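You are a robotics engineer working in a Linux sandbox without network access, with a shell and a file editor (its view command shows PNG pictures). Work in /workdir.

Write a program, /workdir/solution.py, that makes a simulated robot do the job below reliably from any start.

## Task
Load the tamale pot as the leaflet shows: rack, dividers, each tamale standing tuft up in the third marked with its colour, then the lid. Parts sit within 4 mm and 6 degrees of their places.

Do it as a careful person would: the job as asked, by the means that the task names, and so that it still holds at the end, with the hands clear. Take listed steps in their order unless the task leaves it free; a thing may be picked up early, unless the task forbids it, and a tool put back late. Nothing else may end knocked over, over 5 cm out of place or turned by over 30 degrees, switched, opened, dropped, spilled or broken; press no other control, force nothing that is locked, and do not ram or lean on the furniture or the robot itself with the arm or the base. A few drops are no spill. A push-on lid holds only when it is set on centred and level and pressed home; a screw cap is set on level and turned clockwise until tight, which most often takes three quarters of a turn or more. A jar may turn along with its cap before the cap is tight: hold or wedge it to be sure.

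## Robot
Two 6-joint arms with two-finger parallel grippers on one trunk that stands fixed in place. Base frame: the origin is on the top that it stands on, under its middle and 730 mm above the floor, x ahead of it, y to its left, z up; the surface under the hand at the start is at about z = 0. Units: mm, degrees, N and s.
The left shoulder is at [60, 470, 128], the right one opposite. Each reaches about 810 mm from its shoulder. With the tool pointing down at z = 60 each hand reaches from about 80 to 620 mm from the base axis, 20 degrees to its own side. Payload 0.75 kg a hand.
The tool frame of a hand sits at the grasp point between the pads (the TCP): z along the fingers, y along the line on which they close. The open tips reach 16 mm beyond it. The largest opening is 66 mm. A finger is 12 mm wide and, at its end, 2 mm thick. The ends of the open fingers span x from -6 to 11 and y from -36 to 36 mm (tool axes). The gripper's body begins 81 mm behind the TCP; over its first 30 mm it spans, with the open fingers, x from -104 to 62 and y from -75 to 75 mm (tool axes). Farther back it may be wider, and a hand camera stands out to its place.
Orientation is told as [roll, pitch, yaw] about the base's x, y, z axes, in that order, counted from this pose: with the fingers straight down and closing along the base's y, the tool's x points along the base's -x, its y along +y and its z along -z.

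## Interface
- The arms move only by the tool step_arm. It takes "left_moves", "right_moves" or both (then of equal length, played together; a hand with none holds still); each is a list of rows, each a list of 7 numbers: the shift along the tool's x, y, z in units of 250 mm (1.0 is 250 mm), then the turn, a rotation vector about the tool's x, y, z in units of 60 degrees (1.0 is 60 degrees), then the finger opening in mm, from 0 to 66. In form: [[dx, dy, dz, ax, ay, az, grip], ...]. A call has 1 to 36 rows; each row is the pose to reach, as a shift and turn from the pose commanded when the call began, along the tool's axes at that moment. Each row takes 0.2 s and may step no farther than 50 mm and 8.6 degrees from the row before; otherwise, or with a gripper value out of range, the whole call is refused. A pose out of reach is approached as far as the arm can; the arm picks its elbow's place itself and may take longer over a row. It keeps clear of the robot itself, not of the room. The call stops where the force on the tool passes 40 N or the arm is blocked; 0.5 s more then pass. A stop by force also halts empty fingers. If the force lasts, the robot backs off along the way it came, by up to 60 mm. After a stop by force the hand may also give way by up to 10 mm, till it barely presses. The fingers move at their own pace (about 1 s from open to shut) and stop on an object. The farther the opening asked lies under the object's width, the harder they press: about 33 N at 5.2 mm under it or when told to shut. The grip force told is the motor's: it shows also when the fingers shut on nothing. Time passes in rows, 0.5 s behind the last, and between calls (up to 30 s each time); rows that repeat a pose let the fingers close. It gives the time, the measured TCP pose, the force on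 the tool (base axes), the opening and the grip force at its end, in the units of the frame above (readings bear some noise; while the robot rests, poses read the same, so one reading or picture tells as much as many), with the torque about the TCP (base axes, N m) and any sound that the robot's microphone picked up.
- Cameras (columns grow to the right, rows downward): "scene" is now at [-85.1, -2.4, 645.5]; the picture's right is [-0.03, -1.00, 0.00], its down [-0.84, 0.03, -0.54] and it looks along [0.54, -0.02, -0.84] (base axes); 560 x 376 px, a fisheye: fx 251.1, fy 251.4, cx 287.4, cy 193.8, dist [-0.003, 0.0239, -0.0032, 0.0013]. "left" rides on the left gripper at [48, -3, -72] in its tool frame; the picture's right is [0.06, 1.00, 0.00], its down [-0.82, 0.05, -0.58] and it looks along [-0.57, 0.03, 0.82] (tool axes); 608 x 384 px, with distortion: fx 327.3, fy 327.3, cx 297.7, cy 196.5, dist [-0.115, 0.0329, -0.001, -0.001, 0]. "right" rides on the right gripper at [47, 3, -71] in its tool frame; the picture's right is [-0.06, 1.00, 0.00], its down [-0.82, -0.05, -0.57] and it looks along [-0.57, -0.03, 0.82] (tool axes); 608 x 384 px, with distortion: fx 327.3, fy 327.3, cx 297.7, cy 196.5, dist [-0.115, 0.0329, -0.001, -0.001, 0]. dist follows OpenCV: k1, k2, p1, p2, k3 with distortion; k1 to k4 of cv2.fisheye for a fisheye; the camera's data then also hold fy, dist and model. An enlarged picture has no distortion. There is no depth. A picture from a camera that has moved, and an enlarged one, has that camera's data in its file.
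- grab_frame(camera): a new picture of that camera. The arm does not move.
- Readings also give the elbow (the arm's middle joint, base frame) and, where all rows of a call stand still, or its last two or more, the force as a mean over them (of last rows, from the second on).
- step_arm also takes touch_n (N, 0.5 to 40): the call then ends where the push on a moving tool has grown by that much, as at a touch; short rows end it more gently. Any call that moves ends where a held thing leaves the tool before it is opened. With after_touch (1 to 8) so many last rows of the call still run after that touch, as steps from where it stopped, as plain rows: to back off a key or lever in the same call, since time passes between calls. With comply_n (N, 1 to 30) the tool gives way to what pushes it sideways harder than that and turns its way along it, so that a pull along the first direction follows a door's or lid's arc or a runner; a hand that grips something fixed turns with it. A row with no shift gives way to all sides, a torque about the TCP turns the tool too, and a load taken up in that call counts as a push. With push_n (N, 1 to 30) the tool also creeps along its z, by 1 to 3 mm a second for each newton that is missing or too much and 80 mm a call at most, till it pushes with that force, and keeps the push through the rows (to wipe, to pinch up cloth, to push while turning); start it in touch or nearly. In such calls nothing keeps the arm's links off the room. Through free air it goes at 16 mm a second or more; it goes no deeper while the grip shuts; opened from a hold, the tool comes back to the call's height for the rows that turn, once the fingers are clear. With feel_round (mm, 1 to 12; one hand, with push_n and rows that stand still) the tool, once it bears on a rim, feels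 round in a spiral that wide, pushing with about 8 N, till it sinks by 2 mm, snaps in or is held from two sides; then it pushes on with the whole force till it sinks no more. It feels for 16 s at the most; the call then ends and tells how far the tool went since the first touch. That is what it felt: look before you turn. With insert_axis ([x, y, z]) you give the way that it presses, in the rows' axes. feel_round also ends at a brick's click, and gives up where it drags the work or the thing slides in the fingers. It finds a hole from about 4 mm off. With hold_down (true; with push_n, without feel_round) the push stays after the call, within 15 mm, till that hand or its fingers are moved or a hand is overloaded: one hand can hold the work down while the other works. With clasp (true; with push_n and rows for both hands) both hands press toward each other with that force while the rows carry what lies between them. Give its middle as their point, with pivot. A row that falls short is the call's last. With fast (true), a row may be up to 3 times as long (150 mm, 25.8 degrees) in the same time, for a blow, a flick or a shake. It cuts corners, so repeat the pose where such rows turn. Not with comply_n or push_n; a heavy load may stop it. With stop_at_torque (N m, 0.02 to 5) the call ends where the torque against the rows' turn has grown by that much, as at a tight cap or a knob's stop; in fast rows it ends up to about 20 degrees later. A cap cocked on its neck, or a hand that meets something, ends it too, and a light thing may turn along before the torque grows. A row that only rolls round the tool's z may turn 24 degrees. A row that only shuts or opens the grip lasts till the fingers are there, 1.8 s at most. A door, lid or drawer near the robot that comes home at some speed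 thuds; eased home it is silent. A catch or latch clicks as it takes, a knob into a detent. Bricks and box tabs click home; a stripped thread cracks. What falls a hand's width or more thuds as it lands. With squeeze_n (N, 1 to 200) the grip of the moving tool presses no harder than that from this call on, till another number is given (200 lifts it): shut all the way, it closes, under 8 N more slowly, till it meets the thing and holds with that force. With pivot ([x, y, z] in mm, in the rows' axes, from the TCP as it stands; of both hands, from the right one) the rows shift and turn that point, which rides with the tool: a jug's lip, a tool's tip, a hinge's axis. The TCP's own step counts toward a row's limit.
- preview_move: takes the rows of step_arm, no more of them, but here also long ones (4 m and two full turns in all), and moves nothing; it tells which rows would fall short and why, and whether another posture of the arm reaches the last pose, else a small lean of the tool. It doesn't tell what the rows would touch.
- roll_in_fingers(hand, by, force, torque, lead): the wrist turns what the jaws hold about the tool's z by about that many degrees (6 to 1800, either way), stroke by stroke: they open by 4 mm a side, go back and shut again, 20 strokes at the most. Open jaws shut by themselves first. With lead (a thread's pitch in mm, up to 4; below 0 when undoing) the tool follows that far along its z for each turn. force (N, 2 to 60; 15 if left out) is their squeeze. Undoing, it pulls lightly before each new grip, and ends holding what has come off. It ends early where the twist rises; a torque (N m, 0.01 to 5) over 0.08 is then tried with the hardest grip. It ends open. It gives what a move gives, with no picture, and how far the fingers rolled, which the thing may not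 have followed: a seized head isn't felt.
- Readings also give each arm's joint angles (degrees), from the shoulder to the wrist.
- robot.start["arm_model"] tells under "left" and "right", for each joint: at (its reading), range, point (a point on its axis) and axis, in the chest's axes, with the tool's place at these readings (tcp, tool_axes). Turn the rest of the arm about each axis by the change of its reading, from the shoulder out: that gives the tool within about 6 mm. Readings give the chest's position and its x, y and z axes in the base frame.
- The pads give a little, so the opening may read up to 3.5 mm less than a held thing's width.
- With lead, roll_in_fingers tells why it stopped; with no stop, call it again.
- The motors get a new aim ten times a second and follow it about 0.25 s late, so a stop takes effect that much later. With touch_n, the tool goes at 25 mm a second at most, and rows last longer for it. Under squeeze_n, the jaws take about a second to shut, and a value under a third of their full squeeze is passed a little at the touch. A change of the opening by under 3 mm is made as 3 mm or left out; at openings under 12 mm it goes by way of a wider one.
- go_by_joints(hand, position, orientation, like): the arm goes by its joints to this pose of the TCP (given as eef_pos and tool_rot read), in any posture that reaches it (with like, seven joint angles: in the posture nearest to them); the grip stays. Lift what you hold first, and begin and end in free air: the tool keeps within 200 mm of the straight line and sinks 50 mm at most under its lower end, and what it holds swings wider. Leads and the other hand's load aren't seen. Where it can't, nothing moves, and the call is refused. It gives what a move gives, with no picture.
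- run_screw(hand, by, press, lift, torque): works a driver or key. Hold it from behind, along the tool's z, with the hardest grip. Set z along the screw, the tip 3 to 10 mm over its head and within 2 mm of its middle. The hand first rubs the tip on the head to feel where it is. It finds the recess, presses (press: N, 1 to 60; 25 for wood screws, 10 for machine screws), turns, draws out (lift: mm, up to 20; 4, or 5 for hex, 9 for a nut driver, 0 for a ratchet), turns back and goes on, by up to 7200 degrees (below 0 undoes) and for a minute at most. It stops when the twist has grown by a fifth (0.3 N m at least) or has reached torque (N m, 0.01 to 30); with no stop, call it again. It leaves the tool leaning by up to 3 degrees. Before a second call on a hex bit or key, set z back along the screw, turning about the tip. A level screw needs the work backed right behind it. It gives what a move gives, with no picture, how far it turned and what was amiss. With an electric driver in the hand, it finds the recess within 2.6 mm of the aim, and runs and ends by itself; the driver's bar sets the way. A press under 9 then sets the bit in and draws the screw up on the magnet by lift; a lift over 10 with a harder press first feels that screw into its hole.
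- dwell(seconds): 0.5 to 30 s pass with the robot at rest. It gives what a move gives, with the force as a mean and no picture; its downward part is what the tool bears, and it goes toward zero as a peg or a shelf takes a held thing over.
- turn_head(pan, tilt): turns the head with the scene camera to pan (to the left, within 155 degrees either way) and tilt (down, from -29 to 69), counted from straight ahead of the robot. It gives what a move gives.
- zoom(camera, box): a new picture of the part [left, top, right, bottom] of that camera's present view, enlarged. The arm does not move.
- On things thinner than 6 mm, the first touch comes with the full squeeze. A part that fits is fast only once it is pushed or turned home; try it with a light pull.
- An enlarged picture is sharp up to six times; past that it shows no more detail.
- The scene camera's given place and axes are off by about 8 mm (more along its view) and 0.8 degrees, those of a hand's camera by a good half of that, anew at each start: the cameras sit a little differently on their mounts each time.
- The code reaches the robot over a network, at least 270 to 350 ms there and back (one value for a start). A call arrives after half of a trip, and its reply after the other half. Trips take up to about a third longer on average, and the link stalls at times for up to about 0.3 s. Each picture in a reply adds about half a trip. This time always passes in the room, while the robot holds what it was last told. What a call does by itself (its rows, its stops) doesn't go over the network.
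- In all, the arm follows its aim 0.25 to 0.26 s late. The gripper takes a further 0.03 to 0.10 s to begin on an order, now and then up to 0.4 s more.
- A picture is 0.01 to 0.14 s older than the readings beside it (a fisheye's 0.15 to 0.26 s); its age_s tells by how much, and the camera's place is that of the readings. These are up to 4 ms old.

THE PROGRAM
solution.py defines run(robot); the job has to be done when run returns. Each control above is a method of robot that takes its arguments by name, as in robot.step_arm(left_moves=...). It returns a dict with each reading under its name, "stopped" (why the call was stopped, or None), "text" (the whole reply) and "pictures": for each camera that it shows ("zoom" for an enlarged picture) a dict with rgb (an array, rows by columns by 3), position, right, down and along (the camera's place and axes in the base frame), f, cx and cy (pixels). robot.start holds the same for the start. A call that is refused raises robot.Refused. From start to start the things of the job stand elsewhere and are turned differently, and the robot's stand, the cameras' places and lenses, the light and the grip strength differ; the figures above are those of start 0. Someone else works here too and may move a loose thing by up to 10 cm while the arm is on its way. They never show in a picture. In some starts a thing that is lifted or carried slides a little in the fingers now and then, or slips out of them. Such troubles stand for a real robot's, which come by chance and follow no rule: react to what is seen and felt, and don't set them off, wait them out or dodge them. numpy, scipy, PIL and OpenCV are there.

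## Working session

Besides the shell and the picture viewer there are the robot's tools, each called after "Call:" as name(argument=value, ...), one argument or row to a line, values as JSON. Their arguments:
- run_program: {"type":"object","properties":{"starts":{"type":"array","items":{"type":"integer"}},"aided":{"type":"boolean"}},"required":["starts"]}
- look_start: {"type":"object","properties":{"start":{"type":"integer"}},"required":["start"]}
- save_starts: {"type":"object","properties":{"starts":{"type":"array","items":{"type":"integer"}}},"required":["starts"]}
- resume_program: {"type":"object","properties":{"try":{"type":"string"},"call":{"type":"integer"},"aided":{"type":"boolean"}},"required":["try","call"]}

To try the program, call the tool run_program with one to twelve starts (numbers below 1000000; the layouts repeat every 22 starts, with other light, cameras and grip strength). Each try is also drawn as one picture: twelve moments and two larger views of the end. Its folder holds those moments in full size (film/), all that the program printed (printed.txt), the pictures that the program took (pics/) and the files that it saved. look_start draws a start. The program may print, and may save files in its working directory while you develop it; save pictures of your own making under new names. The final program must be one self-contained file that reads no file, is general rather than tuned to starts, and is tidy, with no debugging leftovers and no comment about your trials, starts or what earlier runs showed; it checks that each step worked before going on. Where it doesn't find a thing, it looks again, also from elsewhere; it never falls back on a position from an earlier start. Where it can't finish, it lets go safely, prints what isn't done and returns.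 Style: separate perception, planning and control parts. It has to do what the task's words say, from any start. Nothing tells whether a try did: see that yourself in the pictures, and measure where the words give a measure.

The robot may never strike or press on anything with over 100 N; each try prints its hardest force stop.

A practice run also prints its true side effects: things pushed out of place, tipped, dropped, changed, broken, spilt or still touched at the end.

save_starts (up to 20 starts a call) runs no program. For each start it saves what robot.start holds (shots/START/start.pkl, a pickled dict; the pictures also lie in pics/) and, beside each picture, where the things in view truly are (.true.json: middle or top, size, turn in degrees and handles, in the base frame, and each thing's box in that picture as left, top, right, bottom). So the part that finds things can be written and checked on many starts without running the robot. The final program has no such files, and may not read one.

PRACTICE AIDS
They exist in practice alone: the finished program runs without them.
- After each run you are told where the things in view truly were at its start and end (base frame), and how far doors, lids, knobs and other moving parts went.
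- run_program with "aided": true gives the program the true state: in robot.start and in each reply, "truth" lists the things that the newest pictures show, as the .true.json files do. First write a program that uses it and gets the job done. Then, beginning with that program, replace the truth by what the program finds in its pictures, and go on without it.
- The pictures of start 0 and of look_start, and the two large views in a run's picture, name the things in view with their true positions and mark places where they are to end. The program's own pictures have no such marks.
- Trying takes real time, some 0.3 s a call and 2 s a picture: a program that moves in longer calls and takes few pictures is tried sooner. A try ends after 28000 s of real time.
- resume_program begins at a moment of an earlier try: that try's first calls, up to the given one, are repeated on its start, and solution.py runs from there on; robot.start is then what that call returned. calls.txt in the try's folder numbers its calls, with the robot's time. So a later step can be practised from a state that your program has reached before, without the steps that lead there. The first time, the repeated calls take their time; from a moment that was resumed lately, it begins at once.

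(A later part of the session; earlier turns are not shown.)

```bash
cd /workdir && cat src/26_parts.py src/40_shapes.py
```

```text
# ======================================================================================
# Perception: the rack, the dividers and the lid
# ======================================================================================

HOLES = np.concatenate([polar(radius, third + 60 + HOLE_SPAN / count * (np.arange(count) - (count - 1) / 2), HOLE_LEVEL)
                        for third in THIRDS for radius, count in HOLE_RINGS])


def greyness(view):
    red, _, blue = np.moveaxis(view.log, -1, 0)
    return ramp(view.hsv[1], 0.42, 0.3) * ramp(red - blue, -0.14, -0.06) * ramp(view.hsv[2], 35, 60)


def hole_layer(view, plan):
    """How much darker than its surroundings each cell of the rack's deck is."""
    bright = plan.lay(view, view.log[..., 1].copy(), HOLE_LEVEL)
    disc = cv2.getStructuringElement(cv2.MORPH_ELLIPSE, (2 * int(4.5 / plan.cell) + 1,) * 2)
    dark = np.minimum(cv2.morphologyEx(bright, cv2.MORPH_BLACKHAT, disc), 0.5)
    return smooth(dark, 1.4 / plan.cell) - smooth(dark, 3.5 / plan.cell)


def find_rack(view, guess, radius, yaws):
    """Search for the rack's pattern of holes, in the plane of its deck. Gives a score and a rough pose."""
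    plan = Plan(guess, radius + RACK_RADIUS, 1.0)
    layer = smooth(hole_layer(view, plan), 1.0)
    found = [(*plan.best(plan.gather(layer, apply(turn("z", yaw), HOLES)), radius), yaw) for yaw in yaws]
    score, pose, yaw = max(found, key=lambda entry: entry[0])
    return score, pose @ turn("z", yaw)


def fit_rack(views, guess, spread, rough):
    """The rack's pose from the middles of its holes."""

    def match(view, pose, reach):
        plan = Plan(pose, RACK_RADIUS, 0.5)
        layer, radius = hole_layer(view, plan), min(reach / view.scale(place_of(pose)) + 0.5, 6.0)
        offsets = grid(*[np.arange(-6, 6.1, 0.25)] * 2, [0])
        near = HOLES[:, None] + offsets[norm(offsets) <= radius]
        values = sample(layer, (near[..., 1::-1] - plan.axis[0]) / plan.cell)
        found = near[np.arange(len(HOLES)), values.argmax(1)]
        keep = (values.max(1) > 0.05) & (norm(found - HOLES) < radius - 0.3)
        pixels = view.project(apply(pose, found))
        seen = view.shows(pixels, 6)
        return [Matches(view, HOLES, pixels, np.tile(way, (len(HOLES), 1)), seen.sum()).only(keep & seen) for way in np.eye(2)]

    return fit_pose(views, match, guess, spread, (0, 0, RACK_DECK), rough)


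def find_lid(view, guess, radius):
    """Search for a grey disc with a dark knob. Gives a score and a rough pose."""
    plan, angles = Plan(guess, radius + LID_RADIUS, 2.0), np.arange(0, 360, 6)
    grey, bright = greyness(view), view.log[..., 1].copy()
    disc = np.mean([plan.gather(plan.lay(view, grey, z), polar(r, angles)) for r, z in ((45, 17), (65, 13), (85, 10))], 0)
    knob = plan.lay(view, bright, (KNOB_LOW + LID_HEIGHT) / 2)
    around = plan.gather(knob, polar(34.0, angles)) - plan.gather(knob, polar(*grid([4, 8, 12], angles).T))
    return plan.best(disc * ramp(around, 0.2, 1.2), radius)


def fit_lid(views, guess, spread, rough):
    """The lid's pose from its rim and the outline of its knob."""

    def match(view, pose, reach):
        near = bearing(place_of(inv(pose) @ view.pose))
        for (radius, height), angles, image in (
                (LID_RIM, np.arange(0, 360, 5.0), view.log),
                (KNOB_TOP, near + np.arange(110, 251, 10.0), -view.log[..., 1]),
                (KNOB_FOOT, near + np.r_[-90:-39:10.0, 40:91:10.0], -view.log[..., 1])):
            yield match_edges(view, pose, image, polar(radius, angles, height), polar(1.0, angles + 90),
                              polar(1.0, angles), reach, 0.04, image.ndim == 2)

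    return fit_pose(views, match, guess, spread, (0, 0, KNOB_LOW), rough)


def divider_edges(lowest):
    """The top, the two ends and the foot of a divider: points, the direction along, the direction out."""
    half, ahead = DIVIDER_LENGTH / 2, np.array([1.0, 0, 0])
    across, heights = np.linspace(-half + 5, half - 5, 18), np.linspace(lowest + 6, DIVIDER_HEIGHT - 5, 18)
    return [(grid(across, [0], [DIVIDER_HEIGHT]), ahead, UP), (grid([-half], [0], heights), UP, -ahead),
            (grid([half], [0], heights), UP, ahead), (grid(across, [0], [0]), ahead, -UP)]


def find_dividers(view, board, near, radius):
    """Dividers that stand upright along the board's short side, each as (score, rough pose)."""
    plan = Plan(upright([near[0], near[1], BOARD_TOP], yaw_of(board)), radius, 2.0)
    places = plan.points[beyond_board(board, plan.points) < -20]
    poses = upright(places[view.shows(view.project(places + DIVIDER_HEIGHT * UP))], yaw_of(board))
    slopes = np.concatenate([cv2.Sobel(smooth(view.log, 1.0), -1, *way, scale=1 / 8) for way in ((1, 0), (0, 1))], -1)
    scores = np.ones(len(poses))
    for points, along, _ in divider_edges(STAND_HEIGHT)[:3]:
        pixels = view.project(apply(poses, points))
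        way = unit(pixels[:, -1] - pixels[:, 0])[:, None, None]
        down, right = sample(slopes[..., 3:].copy(), pixels), sample(slopes[..., :3].copy(), pixels)
        across, lengthwise = norm(down * way[..., 0] - right * way[..., 1]), norm(right * way[..., 0] + down * way[..., 1])
        scores = scores * ramp(across - 1.5 * lengthwise, 0.005, 0.05).mean(-1)
        poses, scores = poses[scores > 0.1], scores[scores > 0.1]
    found = []
    while len(poses):
        found.append((np.cbrt(scores.max()), poses[scores.argmax()]))
        apart = (np.abs(apply(inv(found[-1][1]), place_of(poses))[:, :2]) > (DIVIDER_LENGTH, 30)).any(-1)
        poses, scores = poses[apart], scores[apart]
    return found


def fit_divider(views, guess, spread, rough, lowest):
    """A divider's pose from its edges above the height `lowest`."""

    def match(view, pose, reach):
        eye = place_of(inv(pose) @ view.pose)
        for points, along, outward in divider_edges(lowest)[:3 if lowest else 4]:
            through = np.array([0, DIVIDER_THICKNESS * np.sign(eye[1]), 0])
            if (eye - points[0]) @ outward > 0:
                yield match_edges(view, pose, view.log, points - through / 2, along, outward, reach, 0.03, False, through)
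            elif abs(eye[1]) > 25:
                yield match_edges(view, pose, view.log, points + through / 2, along, outward, reach, 0.02, False)

    return fit_pose(views, match, guess, spread, (0, 0, DIVIDER_HEIGHT - 15), rough)


def fit_part(views, part, guess, spread, rough, lowest=0.0):
    if part.kind == "tamale":
        return fit_tamale(views, guess, part.colour, spread, rough)
    if part.kind == "divider":
        return fit_divider(views, guess, spread, rough, lowest)
    return (fit_rack if part.kind == "rack" else fit_lid)(views, guess, spread, rough)


# ======================================================================================
# Planning: the shapes of the station, the parts and the arms
# ======================================================================================

FAR = 30.0    # clearances are told up to this much


@dataclass
class Solid:
    """A box with two half widths, or a tube with an outer and an inner radius, between two heights."""
    pose: np.ndarray
    low: float
    high: float
    halves: tuple = None
    outer: float = None
    inner: float = -np.inf

    @cached_property
    def bounds(self):
        x, y = self.halves or (self.outer, self.outer)
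        corners = apply(self.pose, grid([-x, x], [-y, y], [self.low, self.high]))
        return corners.min(0), corners.max(0)

    def distance(self, points):
        x, y, z = apply(inv(self.pose), points).T
        sides = np.abs([x, y]).T - self.halves if self.halves else \
            np.maximum(np.hypot(x, y) - self.outer, self.inner - np.hypot(x, y))
        excess = np.column_stack([sides, np.maximum(z - self.high, self.low - z)])
        return norm(np.maximum(excess, 0)) + np.minimum(excess.max(-1), 0)


def clearance(solids, middles, radii):
    """For each row of spheres, its distance from the nearest solid."""
    low, high = (middles - radii[:, None]).min(1) - FAR, (middles + radii[:, None]).max(1) + FAR
    gaps = np.full(len(middles), FAR)
    for solid in solids:
        near = (low < solid.bounds[1]).all(-1) & (high > solid.bounds[0]).all(-1)
        if near.any():
            distances = solid.distance(middles[near].reshape(-1, 3)).reshape(-1, len(radii)) - radii
            gaps[near] = np.minimum(gaps[near], distances.min(-1))
    return gaps


def balls(middles, radius):
    return np.column_stack([middles, np.broadcast_to(radius, len(middles))])


def finger_edges(opening, depths):
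    """Points on the long edges of both fingers in the tool frame, as [finger, edge, depth]."""
    half = np.interp(depths, [-62, -50, FINGERTIP], [20, 28, 5.75])
    middle = np.interp(depths, [-50, FINGERTIP], [0, 1.75])
    thickness = np.clip(1.5 + 0.43 * (15 - depths), 1.5, 29)
    return np.array([[np.column_stack([middle + edge * half, side * (opening / 2 + face * thickness), depths])
                      for edge, face in itertools.product((-1, 1), (0, 1))] for side in (-1, 1)])


def finger_balls(opening):
    edges = finger_edges(opening, np.r_[FINGERTIP:-28:-3.0, -31:-76:-8.0])
    return balls(np.concatenate([edges[:, 1::2].reshape(-1, 3), edges[:, ::2, ::2].reshape(-1, 3)]), 0)


GRIPPER_BALLS = np.concatenate([
    balls(grid([-8, 8], np.linspace(-63, 63, 9), [-88]), 15),          # the rail of the fingers
    balls([(49, 0, -84), (34, 0, -100)], 14),                          # the camera
    balls(grid([-98, -75], [-9, 9], [-122, -112]), 22),                # the bracket opposite
    balls([(-45, 0, -115), (-12, 0, -122)], (22, 32)),
    balls(grid([0], [0], [-150, -175, -200]), 38)])                    # the wrist


def arm_clearance(solids, chain, joints, opening, load=None):
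    """How far the forearm, the gripper and the spheres of a load in the tool frame stay from the solids."""
    elbow, wrist, tool = chain.links(joints)
    forearm = wrist[:, None] + np.linspace(0, 0.8, 6)[:, None] * (elbow - wrist)[:, None]
    gaps = clearance(solids, forearm, np.full(6, 36.0))
    for group in (GRIPPER_BALLS, finger_balls(opening)) + (() if load is None else (load,)):
        gaps = np.minimum(gaps, clearance(solids, apply(tool, group[:, :3]), group[:, 3]))
    return gaps


def robot_solids(shoulders):
    """The table, the camera's pole and the feet of the arms."""
    solids = [Solid(np.eye(4), -100, 0, (2000, 2000)), Solid(np.eye(4), 0, 25, outer=50), Solid(np.eye(4), 0, 700, outer=35)]
    for x, y, _ in shoulders:
        solids += [Solid(shift(x, y, 0), 0, high, outer=radius) for high, radius in ((10, 105), (50, 76), (170, 58))]
        solids.append(Solid(shift(x - 130, y, 0), 0, 75, (80, 50)))
    return solids


def station_solids(board, pot):
    """The board, the leaflet that leans behind it, and the pot with its handles and rails."""
    leaflet = board @ shift(BOARD_SIZE[0] / 2 + 3, 0, 0) @ turn("y", 19) @ shift(60, 0, 0)
    return [Solid(board, 0, BOARD_TOP, tuple(np.array(BOARD_SIZE) / 2)), Solid(leaflet, 0, 290, (60, 220)),
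            Solid(pot, 0, POT_HEIGHT, outer=POT_OUTER, inner=POT_INNER), Solid(pot, 0, POT_FLOOR, outer=POT_OUTER),
            *(Solid(pot @ shift(0, side * 107, 0), 95, 125, (32, 15)) for side in (-1, 1)),
            *(Solid(pot @ upright(polar(87.0, third), third), 0, RAIL_HEIGHT, (3, 5)) for third in THIRDS)]


def holds(places, headings, leans):
    """Tool poses whose fingertips pinch at the given places of a part."""
    heading, lean = grid(headings, leans).T
    return (shift(places)[:, None] @ pointing(heading, lean) @ shift(-1, 0, -PINCH)).reshape(-1, 4, 4)


def disc_balls(radius, low, high):
    half = (high - low) / 2
    return balls(np.concatenate([polar(r, np.arange(0, 360, 10), low + half) for r in (radius - half, radius / 2)]), half)


@dataclass
class Shape:
    """What planning knows of a kind of part, in the part's own frame."""
    solids: list        # each as the arguments of a Solid after its pose
    balls: np.ndarray
    alike: np.ndarray   # turns that leave the part looking the same
    grasps: np.ndarray
    width: float        # where it is grasped
    squeeze: float


ANY_TURN = turn("z", np.arange(0, 360, 10))
TAMALE_SOLIDS = [(0, 62, None, TAMALE_RADIUS), (62, 72, None, 16), (72, TAMALE_HEIGHT, None, 11.7)]
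TAMALE_BALLS = np.concatenate([balls(grid([0], [0], [20, 35, 50, 64, 88]), (19.5, 19.5, 19.5, 16, 12)),
                               balls(polar(12.0, np.arange(0, 360, 45), 5), 5)])
SHAPES = {
    "rack": Shape([(0, RACK_DECK, None, RACK_RADIUS), (0, RACK_HEIGHT, None, HUB_RADIUS)],
                  disc_balls(RACK_RADIUS, 0, RACK_DECK), turn("z", THIRDS),
                  holds([(0, 0, RACK_HEIGHT - 14)], np.arange(0, 120, 10), np.arange(5, 36, 5)), 2 * HUB_RADIUS, 30),
    "divider": Shape([(0, DIVIDER_HEIGHT, (DIVIDER_LENGTH / 2, DIVIDER_THICKNESS / 2))],
                     balls(grid(np.linspace(-0.5, 0.5, 7) * DIVIDER_LENGTH, [0], np.linspace(0, DIVIDER_HEIGHT, 8)), 1),
                     turn("z", [0, 180]), holds(grid([-12, 0, 12], [0], [DIVIDER_HEIGHT - 14]), [0], np.arange(-40, 41, 5)),
                     DIVIDER_THICKNESS, 30),
    "tamale": Shape(TAMALE_SOLIDS, TAMALE_BALLS, ANY_TURN, holds([(0, 0, 90)], [0], np.arange(-10, 36, 5)), 22, 6),
    "lid": Shape([(0, 14, None, LID_RADIUS), (0, 22, None, 50), (0, LID_HEIGHT, None, KNOB_RADIUS)],
                 disc_balls(LID_RADIUS, 0, 16), ANY_TURN,
                 holds([(0, 0, KNOB_LOW + 5)], [0], np.arange(0, 36, 5)), 2 * KNOB_RADIUS, 30)}
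LYING_TAMALE = Shape(TAMALE_SOLIDS, TAMALE_BALLS, ANY_TURN, holds([(0, 0, 44)], [0], np.r_[-125:-39:5, 40:126:5]) @ shift(0, 0, 4),
                     2 * TAMALE_RADIUS, 6)


@dataclass(eq=False)
class Part:
    kind: str
    pose: np.ndarray
    colour: str = None

    @property
    def name(self):
        return f"{self.colour} {self.kind}" if self.colour else self.kind

    @property
    def lies(self):
        return self.kind == "tamale" and tilt_of(self.pose) > 45

    @property
    def shape(self):
        return LYING_TAMALE if self.lies else SHAPES[self.kind]

    @property
    def solids(self):
        return [Solid(self.pose, *size) for size in self.shape.solids]


@dataclass(eq=False)
class Seat:
    """A place in the pot's frame, what belongs there, and the part that is there."""
    kind: str
    pose: np.ndarray
    colour: str = None
    part: Part = None


def seats_in_order(thirds):
    """The places of the leaflet's steps. In each third the tamale next to the hub comes last."""
    deck = POT_FLOOR + RACK_DECK
    return [Seat("rack", shift(0, 0, POT_FLOOR)),
            *(Seat("divider", upright(polar(DIVIDER_SEAT, third, deck), third)) for third in THIRDS),
            *(Seat("tamale", shift(polar(radius, thirds[colour] + angle, deck)), colour)
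              for colour in COLOURS for radius, angle in TAMALE_SEATS),
            Seat("lid", shift(0, 0, POT_HEIGHT - LID_SKIRT))]


@dataclass
class World:
    """All that is known of the work place."""
    fixed: list
    pot: np.ndarray = None
    thirds: dict = None
    board: np.ndarray = None
    loose: list = field(default_factory=list)
    seats: list = field(default_factory=list)

    def solids(self, without=None):
        parts = self.loose + [seat.part for seat in self.seats if seat.part]
        station = [] if self.board is None else station_solids(self.board, self.pot)
        return self.fixed + station + [solid for part in parts if part is not without for solid in part.solids]

    def in_pot(self, pose):
        return norm(place_of(inv(self.pot) @ pose)[..., :2]) < POT_OUTER
```

```bash
cd /workdir && cat src/45_plan.py src/60_ctrl.py
```

```text
# ======================================================================================
# Planning: grasps and ways
# ======================================================================================

STAND_OFF = 70.0     # from this far back along the fingers the hand comes in, and there it goes back to
WIDE, SNUG = 24.0, 8.0    # how much wider than a part the fingers are to take it and to let it go


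def raised(poses, height):
    return shift(0, 0, height) @ poses


def backed(poses, distance):
    return poses @ shift(0, 0, -np.asarray(distance, float))


def hover_height(world, pose):
    """How far above a resting pose a part hangs clear of the pot's rim or of the table."""
    rim = place_of(world.pot)[2] + POT_HEIGHT
    return np.where(world.in_pot(pose), np.maximum(rim + 10 - place_of(pose)[..., 2], 25), 35.0)


def strain(solids, chain, tools, rise, opening):
    """How hard it is for an arm to come to each tool pose and to leave it; infinite if it cannot."""
    ways = np.stack([tools, raised(tools, 0.12 * rise), raised(tools, 0.3 * rise), raised(tools, rise),
                     backed(tools, 0.3 * STAND_OFF), backed(tools, STAND_OFF)], 1)
    joints = chain.joints(ways)
    slack = chain.slack(joints).min(1)
    able = (slack > 0) & (np.ptp(joints, axis=1).max(-1) < 70)
    costs = np.full(len(tools), np.inf)
    if able.any():
        gap = arm_clearance(solids, chain, joints[able].reshape(-1, 6), opening).reshape(able.sum(), -1).min(1)
        twist = ((joints[able, 0][:, [3, 5]] / [100, 140]) ** 2).sum(-1)
        costs[able] = np.where(gap > -1.5, 25 / (np.maximum(gap, -1.5) + 4) + 4 / (slack[able] + 2) + twist, np.inf)
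    return costs


@dataclass
class Transfer:
    """One arm takes a part at `source` with a grasp and sets it down at `target`."""
    cost: float
    hand: str
    shape: Shape
    grasp: np.ndarray
    source: np.ndarray
    target: np.ndarray


def plan_transfer(world, chains, part, targets):
    """The easiest way to bring a part to one of the target poses, or None."""
    shape, best = part.shape, None
    sources, targets = part.pose @ shape.alike, (targets[:, None] @ shape.alike).reshape(-1, 4, 4)

    def choose(solids, chain, poses, grasps, opening):
        tools = poses[:, None] @ grasps
        level = np.abs(tools[..., 2, 1]) < np.abs(tools[..., 2, 1]).min() + 0.12
        rise = np.broadcast_to(hover_height(world, poses)[:, None], level.shape)
        costs = np.full(level.shape, np.inf)
        costs[level] = strain(solids, chain, tools[level], rise[level], opening)
        return costs.min(0), costs.argmin(0)

    for hand, chain in chains.items():
        spare = SNUG if world.in_pot(part.pose) else WIDE
        taking, source = choose(world.solids(), chain, sources, shape.grasps, shape.width + spare)
        able = np.isfinite(taking)
        if able.any():
            grasps = shape.grasps[able]
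            leaving, target = choose(world.solids(part), chain, targets, grasps, shape.width + SNUG)
            costs = taking[able] + leaving
            k = costs.argmin()
            if costs[k] < (best.cost if best else np.inf):
                best = Transfer(costs[k], hand, shape, grasps[k], sources[source[able][k]], targets[target[k]])
    return best


def free_spots(world, part, shoulders):
    """A few level places with room around them that are easy to reach, near a part."""
    places = grid(np.arange(170, 480, 20), np.arange(-480, 481, 20), [0])
    places = places[np.abs(beyond_board(world.board, places)) > 35]
    places[:, 2] = ground(world.board, places)
    solids = [solid for solid in world.solids(part) if solid.bounds[1][2] > BOARD_TOP + 1]
    room = np.min([solid.distance(places + 20 * UP) for solid in solids], 0)
    reach = np.min([np.abs(norm(places - shoulder) - 330) for shoulder in shoulders], 0)
    merit = np.minimum(room, 110) - 0.1 * reach - 0.05 * norm(places - place_of(part.pose))
    merit[(room < 55) | world.in_pot(shift(places)) | (np.abs(places[:, 1] - place_of(part.pose)[1]) > 260)] = -np.inf
    spots = []
    while len(spots) < 4 and np.isfinite(merit.max()):
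        spots.append(places[merit.argmax()])
        merit[norm(places - spots[-1]) < 70] = -np.inf
    return shift(np.array(spots).reshape(-1, 3))


def plan_loading(world, chains, part, seat):
    """A transfer into the seat if there is one. Else one that stands a tamale up, or lays it down handier."""
    plan = None if part.lies else plan_transfer(world, chains, part, (world.pot @ seat.pose)[None])
    if plan or part.kind != "tamale":
        return plan
    spots = free_spots(world, part, [chain.shoulder for chain in chains.values()])
    if not len(spots):
        return None
    plan = plan_transfer(world, chains, part, spots)
    if plan or not part.lies:
        return plan
    lying = turn("z", np.arange(90, 271, 30)) @ shift(-TAMALE_HEIGHT / 2, 0, TAMALE_RADIUS) @ turn("y", 90)
    return plan_transfer(world, chains, part, (spots[:, None] @ lying).reshape(-1, 4, 4))


def straight_way(chain, first, last):
    """Joint angles that take the tool straight from one pose to another."""
    step = to_step(inv(first) @ last)
    return chain.joints(blend(first, last, np.linspace(0, 1, 3 + int(max(norm(step[:3]) / 6, norm(step[3:]) / 2)))))


def arched_way(chain, first, last, arch, upward):
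    """Joint angles between two postures, the shoulder leaning back by `arch` in the middle.

    `upward`, a direction in the tool frame, is kept from swaying on the way.
    """
    shares = np.linspace(0, 1, 4 + int(np.abs(last - first).max() / 2.5 + arch))[:, None]
    line = first + shares * (last - first)
    _, wrist, tool = chain.links(line)
    arched = chain.links(line - arch * np.sin(np.pi * shares) * [0, 1, 0, 0, 0, 0])[1]
    sway = np.zeros((len(line), 3))
    if upward is not None:
        now = tool[:, :3, :3] @ upward
        wanted = unit(now[0] + shares * (now[-1] - now[0]))
        sway = unit(np.cross(now, wanted)) * np.degrees(np.arccos(np.clip((now * wanted).sum(-1), -1, 1)))[:, None]
    return chain.joints(from_step(np.hstack([arched, sway])) @ shift(-wrist) @ tool)


def plan_way(solids, chain, joints, goal, opening, load=None, upward=None):
    """Legs of joint angles to a tool pose: straight up, across and straight down, as far as needed."""

    def gaps(way):
        able = chain.slack(way).min() > min(chain.slack(way[[0, -1]]).min(), 0) - 3 and np.abs(np.diff(way, axis=0)).max() < 15
        return arm_clearance(solids, chain, way, opening, load) if able else np.full(len(way), -np.inf)

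    def columns(pose):
        found = []
        for height in (0, 30, 60, 95, 130, 170):
            way = straight_way(chain, pose, raised(pose, height))
            room = gaps(way)
            if height and (room.min() < min(room[0], 2) - 2 or not np.isfinite(room[0]) or chain.slack(way[-1]) < 0):
                break
            found.append((height, way, room[-1]))
        return found

    options = sorted(itertools.product(columns(chain.pose(joints)), columns(goal), (0, 10, 20, 35)),
                     key=lambda option: option[0][0] + option[1][0] + 5 * option[2] + 30 * bool(option[0][0]) + 30 * bool(option[1][0]))
    tried = {}
    for margin, at_ends in ((24, 18), (18, 9), (9, 5), (3, 1)):
        for index, ((up, rise, first_room), (down, fall, last_room), arch) in enumerate(options):
            if min(first_room, last_room) < at_ends:
                continue
            if index not in tried:
                across = arched_way(chain, rise[-1], fall[-1], arch, upward)
                tried[index] = across, gaps(across)
            across, room = tried[index]
            tcp = place_of(chain.pose(across))
            needed = np.minimum(at_ends - 1 + 0.1 * np.minimum(norm(tcp - tcp[0]), norm(tcp - tcp[-1])), margin)
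            if (room > needed).all():
                return [rise] * bool(up) + [across] + [fall[::-1]] * bool(down)
    return None


# ======================================================================================
# Control
# ======================================================================================

def read_pose(readings, hand):
    angles = Rotation.from_euler("xyz", readings[f"{hand}_tool_rot"], degrees=True)
    return make_pose(angles.as_matrix() @ FINGERS_DOWN, readings[f"{hand}_eef_pos"])


class Arm:
    """Moves one arm along true joint angles, making up for reading errors, sag and friction."""

    # How far a joint's aim has to lead it, when it turns the negative and the positive way.
    LEADS = np.array([[-0.18, -1.0, -0.8, -0.17, -0.3, -0.22], [0.18, -0.25, -0.15, 0.17, 0.25, 0.22]])
    ROW_TURN = 7.5

    def __init__(self, robot, name, calibration):
        self.robot, self.name, self.calibration = robot, name, calibration
        self.read_chain = calibration.chains[name]
        self.leads, self.lead = self.LEADS.copy(), self.LEADS.mean(0)
        self.note(robot.start)
        self.aim, self.anchored = self.read_chain.pose(self.read + self.lead), False
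        self.opening = self.width
        self.part, self.grasp = None, None

    def note(self, readings):
        self.read = self.read_chain.joints(read_pose(readings, self.name))
        self.width = readings[f"{self.name}_grip_width"]

    @property
    def chain(self):
        return self.calibration.true_chain(self.name)

    @property
    def joints(self):
        return self.read + self.calibration.offsets(self.name)

    @property
    def pose(self):
        return self.chain.pose(self.joints)

    @property
    def held_pose(self):
        return self.pose @ inv(self.grasp)

    def anchor(self):
        """Aim at the place where the arm is, so that the aim is known. The tool has to be free."""
        aim = self.read_chain.pose(self.read + self.lead)
        angles = Rotation.from_matrix(aim[:3, :3] @ FINGERS_DOWN).as_euler("xyz", degrees=True)
        try:
            self.note(self.robot.go_by_joints(hand=self.name, position=place_of(aim).tolist(), orientation=angles.tolist(),
                                              like=np.insert(self.read, 2, 0.0).tolist()))
        except self.robot.Refused:
            return
        self.aim, self.anchored = aim, True

    def send(self, aims, **options):
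        for first in range(0, len(aims), 36):
            part = aims[first:first + 36]
            rows = [[*step, self.opening] for step in (to_step(inv(self.aim) @ part) / np.repeat([250, 60], 3)).tolist()]
            readings = self.robot.step_arm(**{f"{self.name}_moves": rows}, **options)
            self.note(readings)
            self.aim = part[-1]
            if readings["stopped"]:
                self.aim, self.anchored = self.read_chain.pose(self.read + self.lead), False
                raise Trouble(f"the {self.name} arm was stopped: {readings['stopped']}")

    def follow(self, path, speed, learn=True):
        """Pass through a dense list of joint angles, at up to `speed` mm a second, easing in and out."""
        aims, reached, before = [self.read_chain.joints(self.aim)], self.read, self.read
        ways, moved = np.zeros(6, int), np.zeros(6, bool)
        for joints in np.asarray(path) - self.calibration.offsets(self.name):
            moves = np.abs(joints - reached) > 0.04
            ways, reached, moved = np.where(moves, joints > reached, ways), np.where(moves, joints, reached), moved | moves
            aims.append(np.where(moves, joints + self.leads[ways, np.arange(6)], aims[-1]))
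        aims = np.array(aims)
        poses = self.read_chain.pose(aims)
        steps = to_step(inv(poses[:-1]) @ poses[1:])
        cost = np.max([norm(steps[:, :3]) / (0.2 * speed), norm(steps[:, 3:]) / self.ROW_TURN,
                       np.abs(np.diff(aims, axis=0)).max(1) / 9], axis=0)
        gone = np.concatenate([[0], np.cumsum(cost + 1e-6)])
        count = int(np.ceil(gone[-1] + 1.5)) if gone[-1] > 1 else 1
        pace = np.minimum(np.minimum(np.arange(1, count + 1), np.arange(count, 0, -1)) / 2.2, 1)
        marks = gone[-1] * np.cumsum(pace) / pace.sum()
        self.send(self.read_chain.pose(np.column_stack([np.interp(marks, gone, column) for column in aims.T])))
        if learn:
            self.lead = aims[-1] - self.read
            surprise = self.lead - self.leads[ways, np.arange(6)]
            usual = moved & (np.abs(surprise) < 0.9)
            self.leads[:, usual] += 0.35 * surprise[usual]
            self.leads[ways[usual], usual] += 0.35 * surprise[usual]

    def straight(self, goal, speed, learn=True):
        self.follow(straight_way(self.chain, self.pose, goal)[1:], speed, learn)

    def miss(self, goal):
        """How far the tool is from a pose, a degree counting as 1.5 mm."""
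        return norm(to_step(inv(goal) @ self.pose) * np.repeat([1, 1.5], 3))

    def settle(self, goal, within):
        for _ in range(4):
            if self.miss(goal) < within:
                break
            self.straight(goal, 80)

    def grip(self, opening, **options):
        self.opening = float(np.clip(opening, 0, 66))
        self.send(np.array([self.aim] * 2), **options)


class Eyes:
    """Takes pictures and gives them their calibrated poses."""

    def __init__(self, robot, calibration):
        self.robot, self.calibration = robot, calibration
        self.scene = None

    def placed(self, view):
        view.pose = self.calibration.camera_pose(view.camera, view.told)
        return view

    def grab(self, camera):
        return self.placed(View(camera, self.robot.grab_frame(camera=camera)["pictures"][camera]))

    def overview(self, pan, tilt):
        self.robot.turn_head(pan=pan, tilt=tilt)
        self.scene = self.grab("scene")
        return self.scene

    def from_hand(self, arm):
        view = self.grab(arm.name)
        for finger in finger_edges(arm.width, np.linspace(FINGERTIP, -55, 13)):
            view.hide(apply(arm.pose, finger.reshape(-1, 3)))
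        return view

    def zoom(self, point, span):
        """An enlarged scene picture, about `span` mm wide at a point."""
        scene, point = self.placed(self.scene), np.asarray(point, float)
        half = min(span / 2 * scene.scale(point), scene.size.min() / 2 - 1)
        middle = np.clip(scene.project(point), half, scene.size - half)
        box = np.round([*(middle - half), *(middle + half)]).astype(int).tolist()
        return self.placed(View("scene", self.robot.zoom(camera="scene", box=box)["pictures"]["zoom"]))
```

```bash
cd /workdir && cat src/80_job.py dev/harness.py
```

```text
# ======================================================================================
# The job
# ======================================================================================

FAST, SLOW = 220.0, 70.0
# Looks at the pot from a hand: heading, lean and spin of the tool, and the camera's distance.
POT_LOOKS = ((60, 15, 0, 230), (60, 12, 65, 190), (60, 12, -65, 190), (85, 35, -20, 240), (35, 35, 20, 240),
             (60, 25, 0, 150), (60, 28, 100, 230), (60, 28, -100, 230))
# How far a part may be from where it is thought to be, along and about its own axes.
AT_REST = {"rack": [4, 4, 3, 2, 2, 2], "divider": [1.5, 3, 2, 1.5, 0.3, 1], "lid": [4, 4, 2.5, 1, 1, 0.1],
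           "tamale": [4, 4, 2.5, 0.5, 0.5, 0.1], "lying": [2.5, 4, 4, 4, 1.5, 0.1]}
IN_HAND = {"rack": [3, 3, 3, 4, 4, 2], "divider": [4, 1.5, 4, 1.5, 4, 1], "lid": [3, 3, 3, 4, 4, 0.1],
           "tamale": [3, 3, 3, 4, 4, 0.1]}


class Job:
    def __init__(self, robot):
        start = robot.start
        chains = {hand: Chain(start["arm_model"][hand], np.array(start["chest position"])) for hand in HANDS}
        mounts = {hand: inv(read_pose(start, hand)) @ told_pose(start["pictures"][hand]) for hand in HANDS}
        self.calibration = Calibration(chains, mounts)
        self.arms = {hand: Arm(robot, hand, self.calibration) for hand in HANDS}
        self.eyes = Eyes(robot, self.calibration)
        self.world = World(robot_solids([chain.shoulder for chain in chains.values()]))

    # ---- getting about

    def travel(self, arm, goal):
        if not arm.anchored:
            arm.anchor()
        load = upward = None
        if arm.part:
            shape = arm.part.shape
            load, upward = balls(apply(inv(arm.grasp), shape.balls[:, :3]), shape.balls[:, 3]), arm.grasp[2, :3]
        legs = plan_way(self.world.solids(), arm.chain, arm.joints, goal, arm.width, load, upward)
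        if legs is None:
            raise Trouble(f"the {arm.name} arm finds no free way")
        for leg in legs:
            arm.follow(leg[1:], FAST)

    def park(self, *arms):
        for arm in arms:
            side = HANDS[arm.name]
            goal = shift(300, side * 560, 340) @ pointing(side * 20, 10)
            if arm.miss(goal) > 60:
                self.travel(arm, goal)

    # ---- finding things

    def locate_pot(self):
        world = self.world
        wide = self.eyes.overview(0, 64)
        orders = [dict(zip(COLOURS, (180, 60 * side, -60 * side))) for side in (1, -1)]
        pot, world.thirds = find_pot(wide, (330, 0), 200, np.arange(0, 360, 10), orders)
        if pot is None:
            raise Trouble("the pot is not to be seen")
        view = self.eyes.zoom(apply(pot, MARK_LEVEL * UP), 270)
        fit = fit_pot([view], find_pot(view, place_of(pot), 30, yaw_of(pot) + np.arange(-12, 13, 3), [world.thirds])[0],
                      world.thirds, [20, 20, 20, 5, 5, 5], 8)
        self.calibration.first_pot = upright([*place_of(fit.pose)[:2], BOARD_TOP], yaw_of(fit.pose))
        self.calibration.add(view, fit)
        self.calibration.solve()
        world.pot = self.calibration.pot
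        world.board = find_board(self.eyes.placed(wide), world.pot)

    def calibrate(self, arm):
        """Look at the pot's marks from several postures. Gives the views."""
        world, calibration, side, views, seen = self.world, self.calibration, HANDS[arm.name], [], 0
        for heading, lean, spin, distance in POT_LOOKS:
            tool = pointing(-side * heading, lean, -side * spin)
            sight = apply(tool @ calibration.mount(arm.name), np.array([0, -0.3, 1]) * distance)
            goal = shift(apply(world.pot, MARK_LEVEL * UP) - sight) @ tool
            goal[2, 3] = max(goal[2, 3], 225)
            if arm.chain.slack(arm.chain.joints(goal)) < 0:
                continue
            self.travel(arm, goal)
            views.append(self.eyes.from_hand(arm))
            guess = calibration.pot if seen else \
                find_pot(views[-1], place_of(world.pot), 60, yaw_of(world.pot) + np.arange(-12, 13, 3), [world.thirds])[0]
            fit = None if guess is None else fit_pot(views[-1:], guess, world.thirds, [20, 20, 20, 5, 5, 5], 5 if seen else 8)
            if fit and fit.support > 30:
                seen += 1
                calibration.add(views[-1], fit)
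                calibration.solve()
        self.park(arm)
        world.pot = calibration.pot
        return views

    def survey(self, hand_views):
        world = self.world
        world.board = find_board(self.eyes.placed(self.eyes.scene), world.pot)
        middles = grid([90, 290, 490], [-390, -130, 130, 390], [40])
        tiles = [self.eyes.zoom(middle, 380) for middle in middles]
        wanted = [(seat.kind, seat.colour) for seat in world.seats if not seat.part]
        world.loose = []
        if ("rack", None) in wanted:
            score, pose = max((find_rack(view, shift(*middle[:2], 6), 170, np.arange(0, 120, 4)) for view, middle in zip(tiles, middles)),
                              key=lambda entry: entry[0])
            if score > 0.07:
                world.loose.append(Part("rack", fit_rack([self.eyes.zoom(apply(pose, 30 * UP), 250)], pose, [6, 6, 5, 5, 5, 3], 5).pose))
        if ("lid", None) in wanted:
            score, pose = max((find_lid(view, shift(*middle[:2], BOARD_TOP), 170) for view, middle in zip(tiles, middles)),
                              key=lambda entry: entry[0])
            if score > 0.75:
                world.loose.append(Part("lid", fit_lid([self.eyes.zoom(apply(pose, 20 * UP), 260)], pose, [8, 8, 3, 3, 3, 0.1], 6).pose))
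        if ("divider", None) in wanted:
            found = sorted((entry for view, middle in zip(tiles, middles) for entry in find_dividers(view, world.board, middle, 190)),
                           key=lambda entry: -entry[0])
            poses = []
            for score, pose in found:
                if score > 0.72 and len(poses) < wanted.count(("divider", None)) and all(norm(place_of(pose - other)) > 40 for other in poses):
                    poses.append(pose)
            for pose in poses:
                pose = fit_divider([self.eyes.zoom(apply(pose, 55 * UP), 240)], pose, [4, 4, 0.3, 2, 0.3, 1], 4, STAND_HEIGHT).pose
                world.loose.append(Part("divider", pose))
                world.fixed.append(Solid(pose, 0, STAND_HEIGHT, (37, 12)))
        views = tiles + [self.eyes.placed(view) for view in hand_views]
        for colour in COLOURS:
            count = wanted.count(("tamale", colour))
            found = find_tamales(tiles, colour, world.pot, world.board, (300, 0), 700, count)
            if len(found) < count:
                found = find_tamales(views, colour, world.pot, world.board, (300, 0), 700, count)
            world.loose += [Part("tamale", pose, colour) for _, pose in found]

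    # ---- moving a part

    def take(self, part, plan):
        arm, shape, world = self.arms[plan.hand], plan.shape, self.world
        self.park(*(other for other in self.arms.values() if other is not arm))
        pose = plan.source
        arm.opening = min(shape.width + WIDE, 66)
        self.travel(arm, backed(pose @ plan.grasp, STAND_OFF))
        for distance in (0.4 * STAND_OFF, 0):
            fit = fit_part([self.eyes.from_hand(arm)], part, pose, AT_REST["lying" if part.lies else part.kind], 6, STAND_HEIGHT)
            if fit.share < 0.35:
                raise Trouble(f"the {part.name} is not where it was")
            pose = fit.pose
            arm.straight(backed(pose @ plan.grasp, distance), SLOW)
        arm.settle(pose @ plan.grasp, 2.0)
        arm.grip(0, squeeze_n=shape.squeeze)
        world.loose.remove(part)
        arm.part, arm.grasp = part, plan.grasp
        arm.straight(raised(arm.pose, 35), SLOW)

    def measure_load(self, arm):
        part = arm.part
        views = [self.eyes.zoom(apply(arm.held_pose, 20 * UP), 270), self.eyes.from_hand(arm)]
        fit = fit_part(views, part, arm.held_pose, IN_HAND[part.kind], 7)
        arm.grasp = inv(fit.pose) @ arm.pose

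    def put(self, arm, plan):
        part, world = arm.part, self.world
        hover = hover_height(world, plan.target)
        if part.kind == "divider" and abs(plan.target[0, 1]) < 0.5:
            middle = shift(place_of(world.pot))
            options = [raised(middle @ turn("z", angle) @ inv(middle) @ plan.target @ arm.grasp, hover + 5) for angle in (-60, 60)]
            self.travel(arm, min(options, key=lambda goal: np.abs(arm.chain.joints(goal)[3:]).sum()))
            self.measure_load(arm)
            self.travel(arm, raised(plan.target @ arm.grasp, hover + 5))
        else:
            self.travel(arm, raised(plan.target @ arm.grasp, hover + 5))
            self.measure_load(arm)
        heights = {"rack": [hover, 125, 95, 70], "divider": [hover, 88, 65], "tamale": [hover, 70, 30] if hover > 70 else [20], "lid": [12]}[part.kind]
        for height in heights + [-1]:
            goal = raised(plan.target @ arm.grasp, height)
            arm.straight(goal, SLOW, learn=height > 0)
            if place_of(arm.pose - goal)[2] > 6:
                raise Trouble(f"the {part.name} is stuck {height} mm above its place")
            if height > 0:
                arm.settle(goal, 1.5)
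            if part.kind == "rack" and height == 95:
                self.measure_load(arm)
                arm.settle(raised(plan.target @ arm.grasp, height), 1.0)
        arm.grip(arm.width + SNUG + 1)
        part.pose, arm.part = plan.target, None
        arm.straight(backed(arm.pose, 0.4 * STAND_OFF), SLOW)
        arm.opening = min(plan.shape.width + WIDE, 66)
        arm.straight(backed(arm.pose, 0.6 * STAND_OFF), FAST)
        fit = fit_part([self.eyes.from_hand(arm)], part, part.pose, [3, 3, 3, 3, 3, 1], 6, 70)

    def fill(self, seat):
        world = self.world
        parts = [part for part in world.loose if (part.kind, part.colour) == (seat.kind, seat.colour)]
        chains = {hand: arm.chain for hand, arm in self.arms.items()}
        plans = [(plan, part) for part in [part for part in parts if not part.lies] or parts
                 if (plan := plan_loading(world, chains, part, seat))]
        if not plans:
            raise Trouble(f"no way to get a {seat.kind}")
        plan, part = min(plans, key=lambda entry: entry[0].cost + 100 * (not world.in_pot(entry[0].target)))
        self.take(part, plan)
        self.put(self.arms[plan.hand], plan)
        if world.in_pot(plan.target):
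            seat.part = part
        else:
            world.loose.append(part)

    def recover(self):
        for arm in self.arms.values():
            if arm.part:
                arm.grip(arm.width + 12)
                arm.part = None
                arm.straight(backed(arm.pose, STAND_OFF), SLOW)
        self.park(*self.arms.values())
        self.survey([])

    def run(self):
        world = self.world
        self.park(*self.arms.values())
        self.locate_pot()
        views = [view for arm in self.arms.values() for view in self.calibrate(arm)]
        world.seats = seats_in_order(world.thirds)
        self.survey(views)
        setbacks = 0
        for seat in world.seats:
            while not seat.part:
                try:
                    self.fill(seat)
                except Trouble as trouble:
                    print(trouble)
                    setbacks += 1
                    if setbacks > 4:
                        raise
                    self.recover()
        self.park(*self.arms.values())


def run(robot):
    try:
        Job(robot).run()
    except Trouble as trouble:
        print("Not done:", trouble)


# ---- development harness (not part of the final program) ----
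import pickle, time, traceback, os, sys, builtins
LOG = dict(views=[], fits=[], moves=[])
np.set_printoptions(suppress=True, linewidth=220, precision=1)
_out = None
def dbg(*a):
    print(*a, file=_out, flush=True)
class Spy:
    def __init__(self, robot):
        self._r = robot; self.start = robot.start; self.Refused = robot.Refused; self.truth = []; self.n = 0; self.clock = 0; self.last = robot.start
    def __getattr__(self, name):
        f = getattr(self._r, name)
        def call(**kw):
            self.n += 1
            try: r = f(**kw)
            except self.Refused as e:
                dbg('   [call %d %s refused: %s]' % (self.n, name, str(e)[:200])); raise
            if 'clock' in r: self.clock = r['clock']; self.last = r
            if r.get('pictures'):
                self.truth = r.get('truth') or []
                for k, p in r['pictures'].items():
                    q = dict(p); ok, q['rgb'] = cv2.imencode('.jpg', p['rgb'][..., ::-1], [cv2.IMWRITE_JPEG_QUALITY, 97, cv2.IMWRITE_JPEG_SAMPLING_FACTOR, cv2.IMWRITE_JPEG_SAMPLING_FACTOR_444])
                    LOG['views'].append(dict(n=self.n, camera=kw.get('camera'), kind=k, pic=q, truth=r.get('truth'), width={h: self.last[h + '_grip_width'] for h in ('left', 'right')}))
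            if r.get('stopped'): dbg('   [call %d stopped: %s]' % (self.n, r['stopped']))
            for line in r['text'].split('\n'):
                if any(w in line for w in ('sound', 'heard', 'microphone', 'short')): dbg('   [call %d: %s]' % (self.n, line[:200]))
            return r
        return call
POT_TRUE = upright([332, -2, 9], 0)
MID = dict(rack=54, divider=49, tamale=50, lid=21.5)
def vs_truth(job, spy, part, pose):
    Q = POT_TRUE @ inv(job.calibration.pot) @ pose; c = apply(Q, [0, 0, MID[part.kind]])
    T = [t for t in spy.truth if t['name'].endswith(part.kind) and (part.colour or '') in t['name']]
    if not T: return 'at %s no truth' % c
    t = min(T, key=lambda t: norm(c - t['centre']))
    yaw = '' if part.kind in ('tamale', 'lid') else ' dyaw %.1f' % wrap(yaw_of(Q) - t['yaw'] - (90 if part.kind == 'rack' else 0), 120 if part.kind == 'rack' else 180)
    return 'true %s err %s tilt %.1f/%s%s' % (np.array(t['centre']), c - t['centre'], tilt_of(Q), t['tilt'], yaw)
def wrap_method(cls, name, after=None, before=None):
    f = getattr(cls, name)
    def g(self, *a, **k):
        if before: before(self, *a, **k)
        r = f(self, *a, **k)
        if after: after(self, r, *a, **k)
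        return r
    setattr(cls, name, g)
_run = run
def run(robot):
    global _out, fit_part
    _out = open('debug.txt', 'w'); spy = Spy(robot); LOG['start'] = {k: v for k, v in robot.start.items() if k != 'pictures'}
    J = []
    def at(): return '#%d %.0fs' % (spy.n, spy.clock)
    wrap_method(Job, '__init__', lambda self, r, *a: J.append(self))
    def placed(self, view, *a):
        if not hasattr(view, 'index'): view.index = len(LOG['views']) - 1
        LOG['views'][view.index]['pose'] = view.pose
    wrap_method(Eyes, 'placed', placed)
    def hand(self, view, arm): LOG['views'][view.index]['hidden'] = cv2.imencode('.png', view.hidden)[1]; LOG['views'][view.index]['tool'] = arm.pose
    wrap_method(Eyes, 'from_hand', hand)
    old = fit_part
    def fit_part(views, part, guess, spread, *a, **k):
        f = old(views, part, guess, spread, *a, **k); m = shift(0, 0, MID[part.kind])
        LOG['fits'].append(dict(n=spy.n, views=[v.index for v in views], kind=part.kind, colour=part.colour, guess=guess, spread=spread, args=a, pose=f.pose, pot=J[0].calibration.pot, caller=sys._getframe(1).f_code.co_name))
        dbg(at(), '  fit%d' % (len(LOG['fits']) - 1), sys._getframe(1).f_code.co_name, part.name, '%d %.2f' % (f.support, f.share), 'd', to_step(inv(guess @ m) @ f.pose @ m), vs_truth(J[0], spy, part, f.pose))
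        return f
    def surveyed(self, r, *a, **k):
        LOG['cal'] = self.calibration; LOG.setdefault('worlds', []).append((spy.n, copy.deepcopy(self.world)))
        dbg(at(), 'survey', '; '.join('%s %s%s' % (p.name, np.round(place_of(POT_TRUE @ inv(self.calibration.pot) @ p.pose)).astype(int), ' lies' if tilt_of(p.pose) > 20 else '') for p in self.world.loose))
    wrap_method(Job, 'survey', surveyed, lambda *a, **k: dbg(at(), 'survey begins'))
    wrap_method(Job, 'take', None, lambda self, part, plan: dbg(at(), 'TAKE', part.name, plan.hand, 'cost %.1f lean %.0f' % (plan.cost, 180 - tilt_of(plan.grasp)), np.round(place_of(plan.source)), '->', np.round(place_of(plan.target))))
    wrap_method(Arm, 'grip', lambda self, r, *a, **k: dbg(at(), '  grip', '%.0f' % a[0], k, 'width', self.width, 'force', spy.last[self.name + '_grasp_force']))
    wrap_method(Arm, 'straight', lambda self, r, goal, *a, **k: dbg(at(), '    straight z %.0f' % goal[2, 3], 'miss', place_of(self.pose - goal), to_step(self.pose @ inv(goal))[3:], 'w', self.width, 'F', np.array(spy.last[self.name + '_wrist_force'])))
    wrap_method(Job, 'travel', lambda self, r, arm, goal, *a, **k: dbg(at(), '    travel', arm.name, np.round(place_of(goal)), 'miss', place_of(arm.pose - goal), 'w', arm.width))
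    real = builtins.print
    def echo(*a, **k):
        if 'file' not in k: real(at(), '!!', *a, file=_out, flush=True)
        real(*a, **k)
    globals()['print'] = echo
    try:
        (work if 'work' in globals() else _run)(spy)
    except Exception:
        dbg(traceback.format_exc()); real(traceback.format_exc()[-600:])
    finally:
        dbg(at(), 'end')
        for key in ('cal', 'worlds'):
            if key in LOG: LOG[key] = pickle.dumps(plain(LOG[key]))
        with open('log.pkl', 'wb') as f: pickle.dump(LOG, f)
def plain(x):
    if isinstance(x, (list, tuple)): return type(x)(plain(y) for y in x)
    if isinstance(x, dict): return {k: plain(v) for k, v in x.items()}
    if hasattr(x, '__dict__'): return dict(_cls=type(x).__name__, **{k: plain(v) for k, v in x.__dict__.items()})
    return x
```

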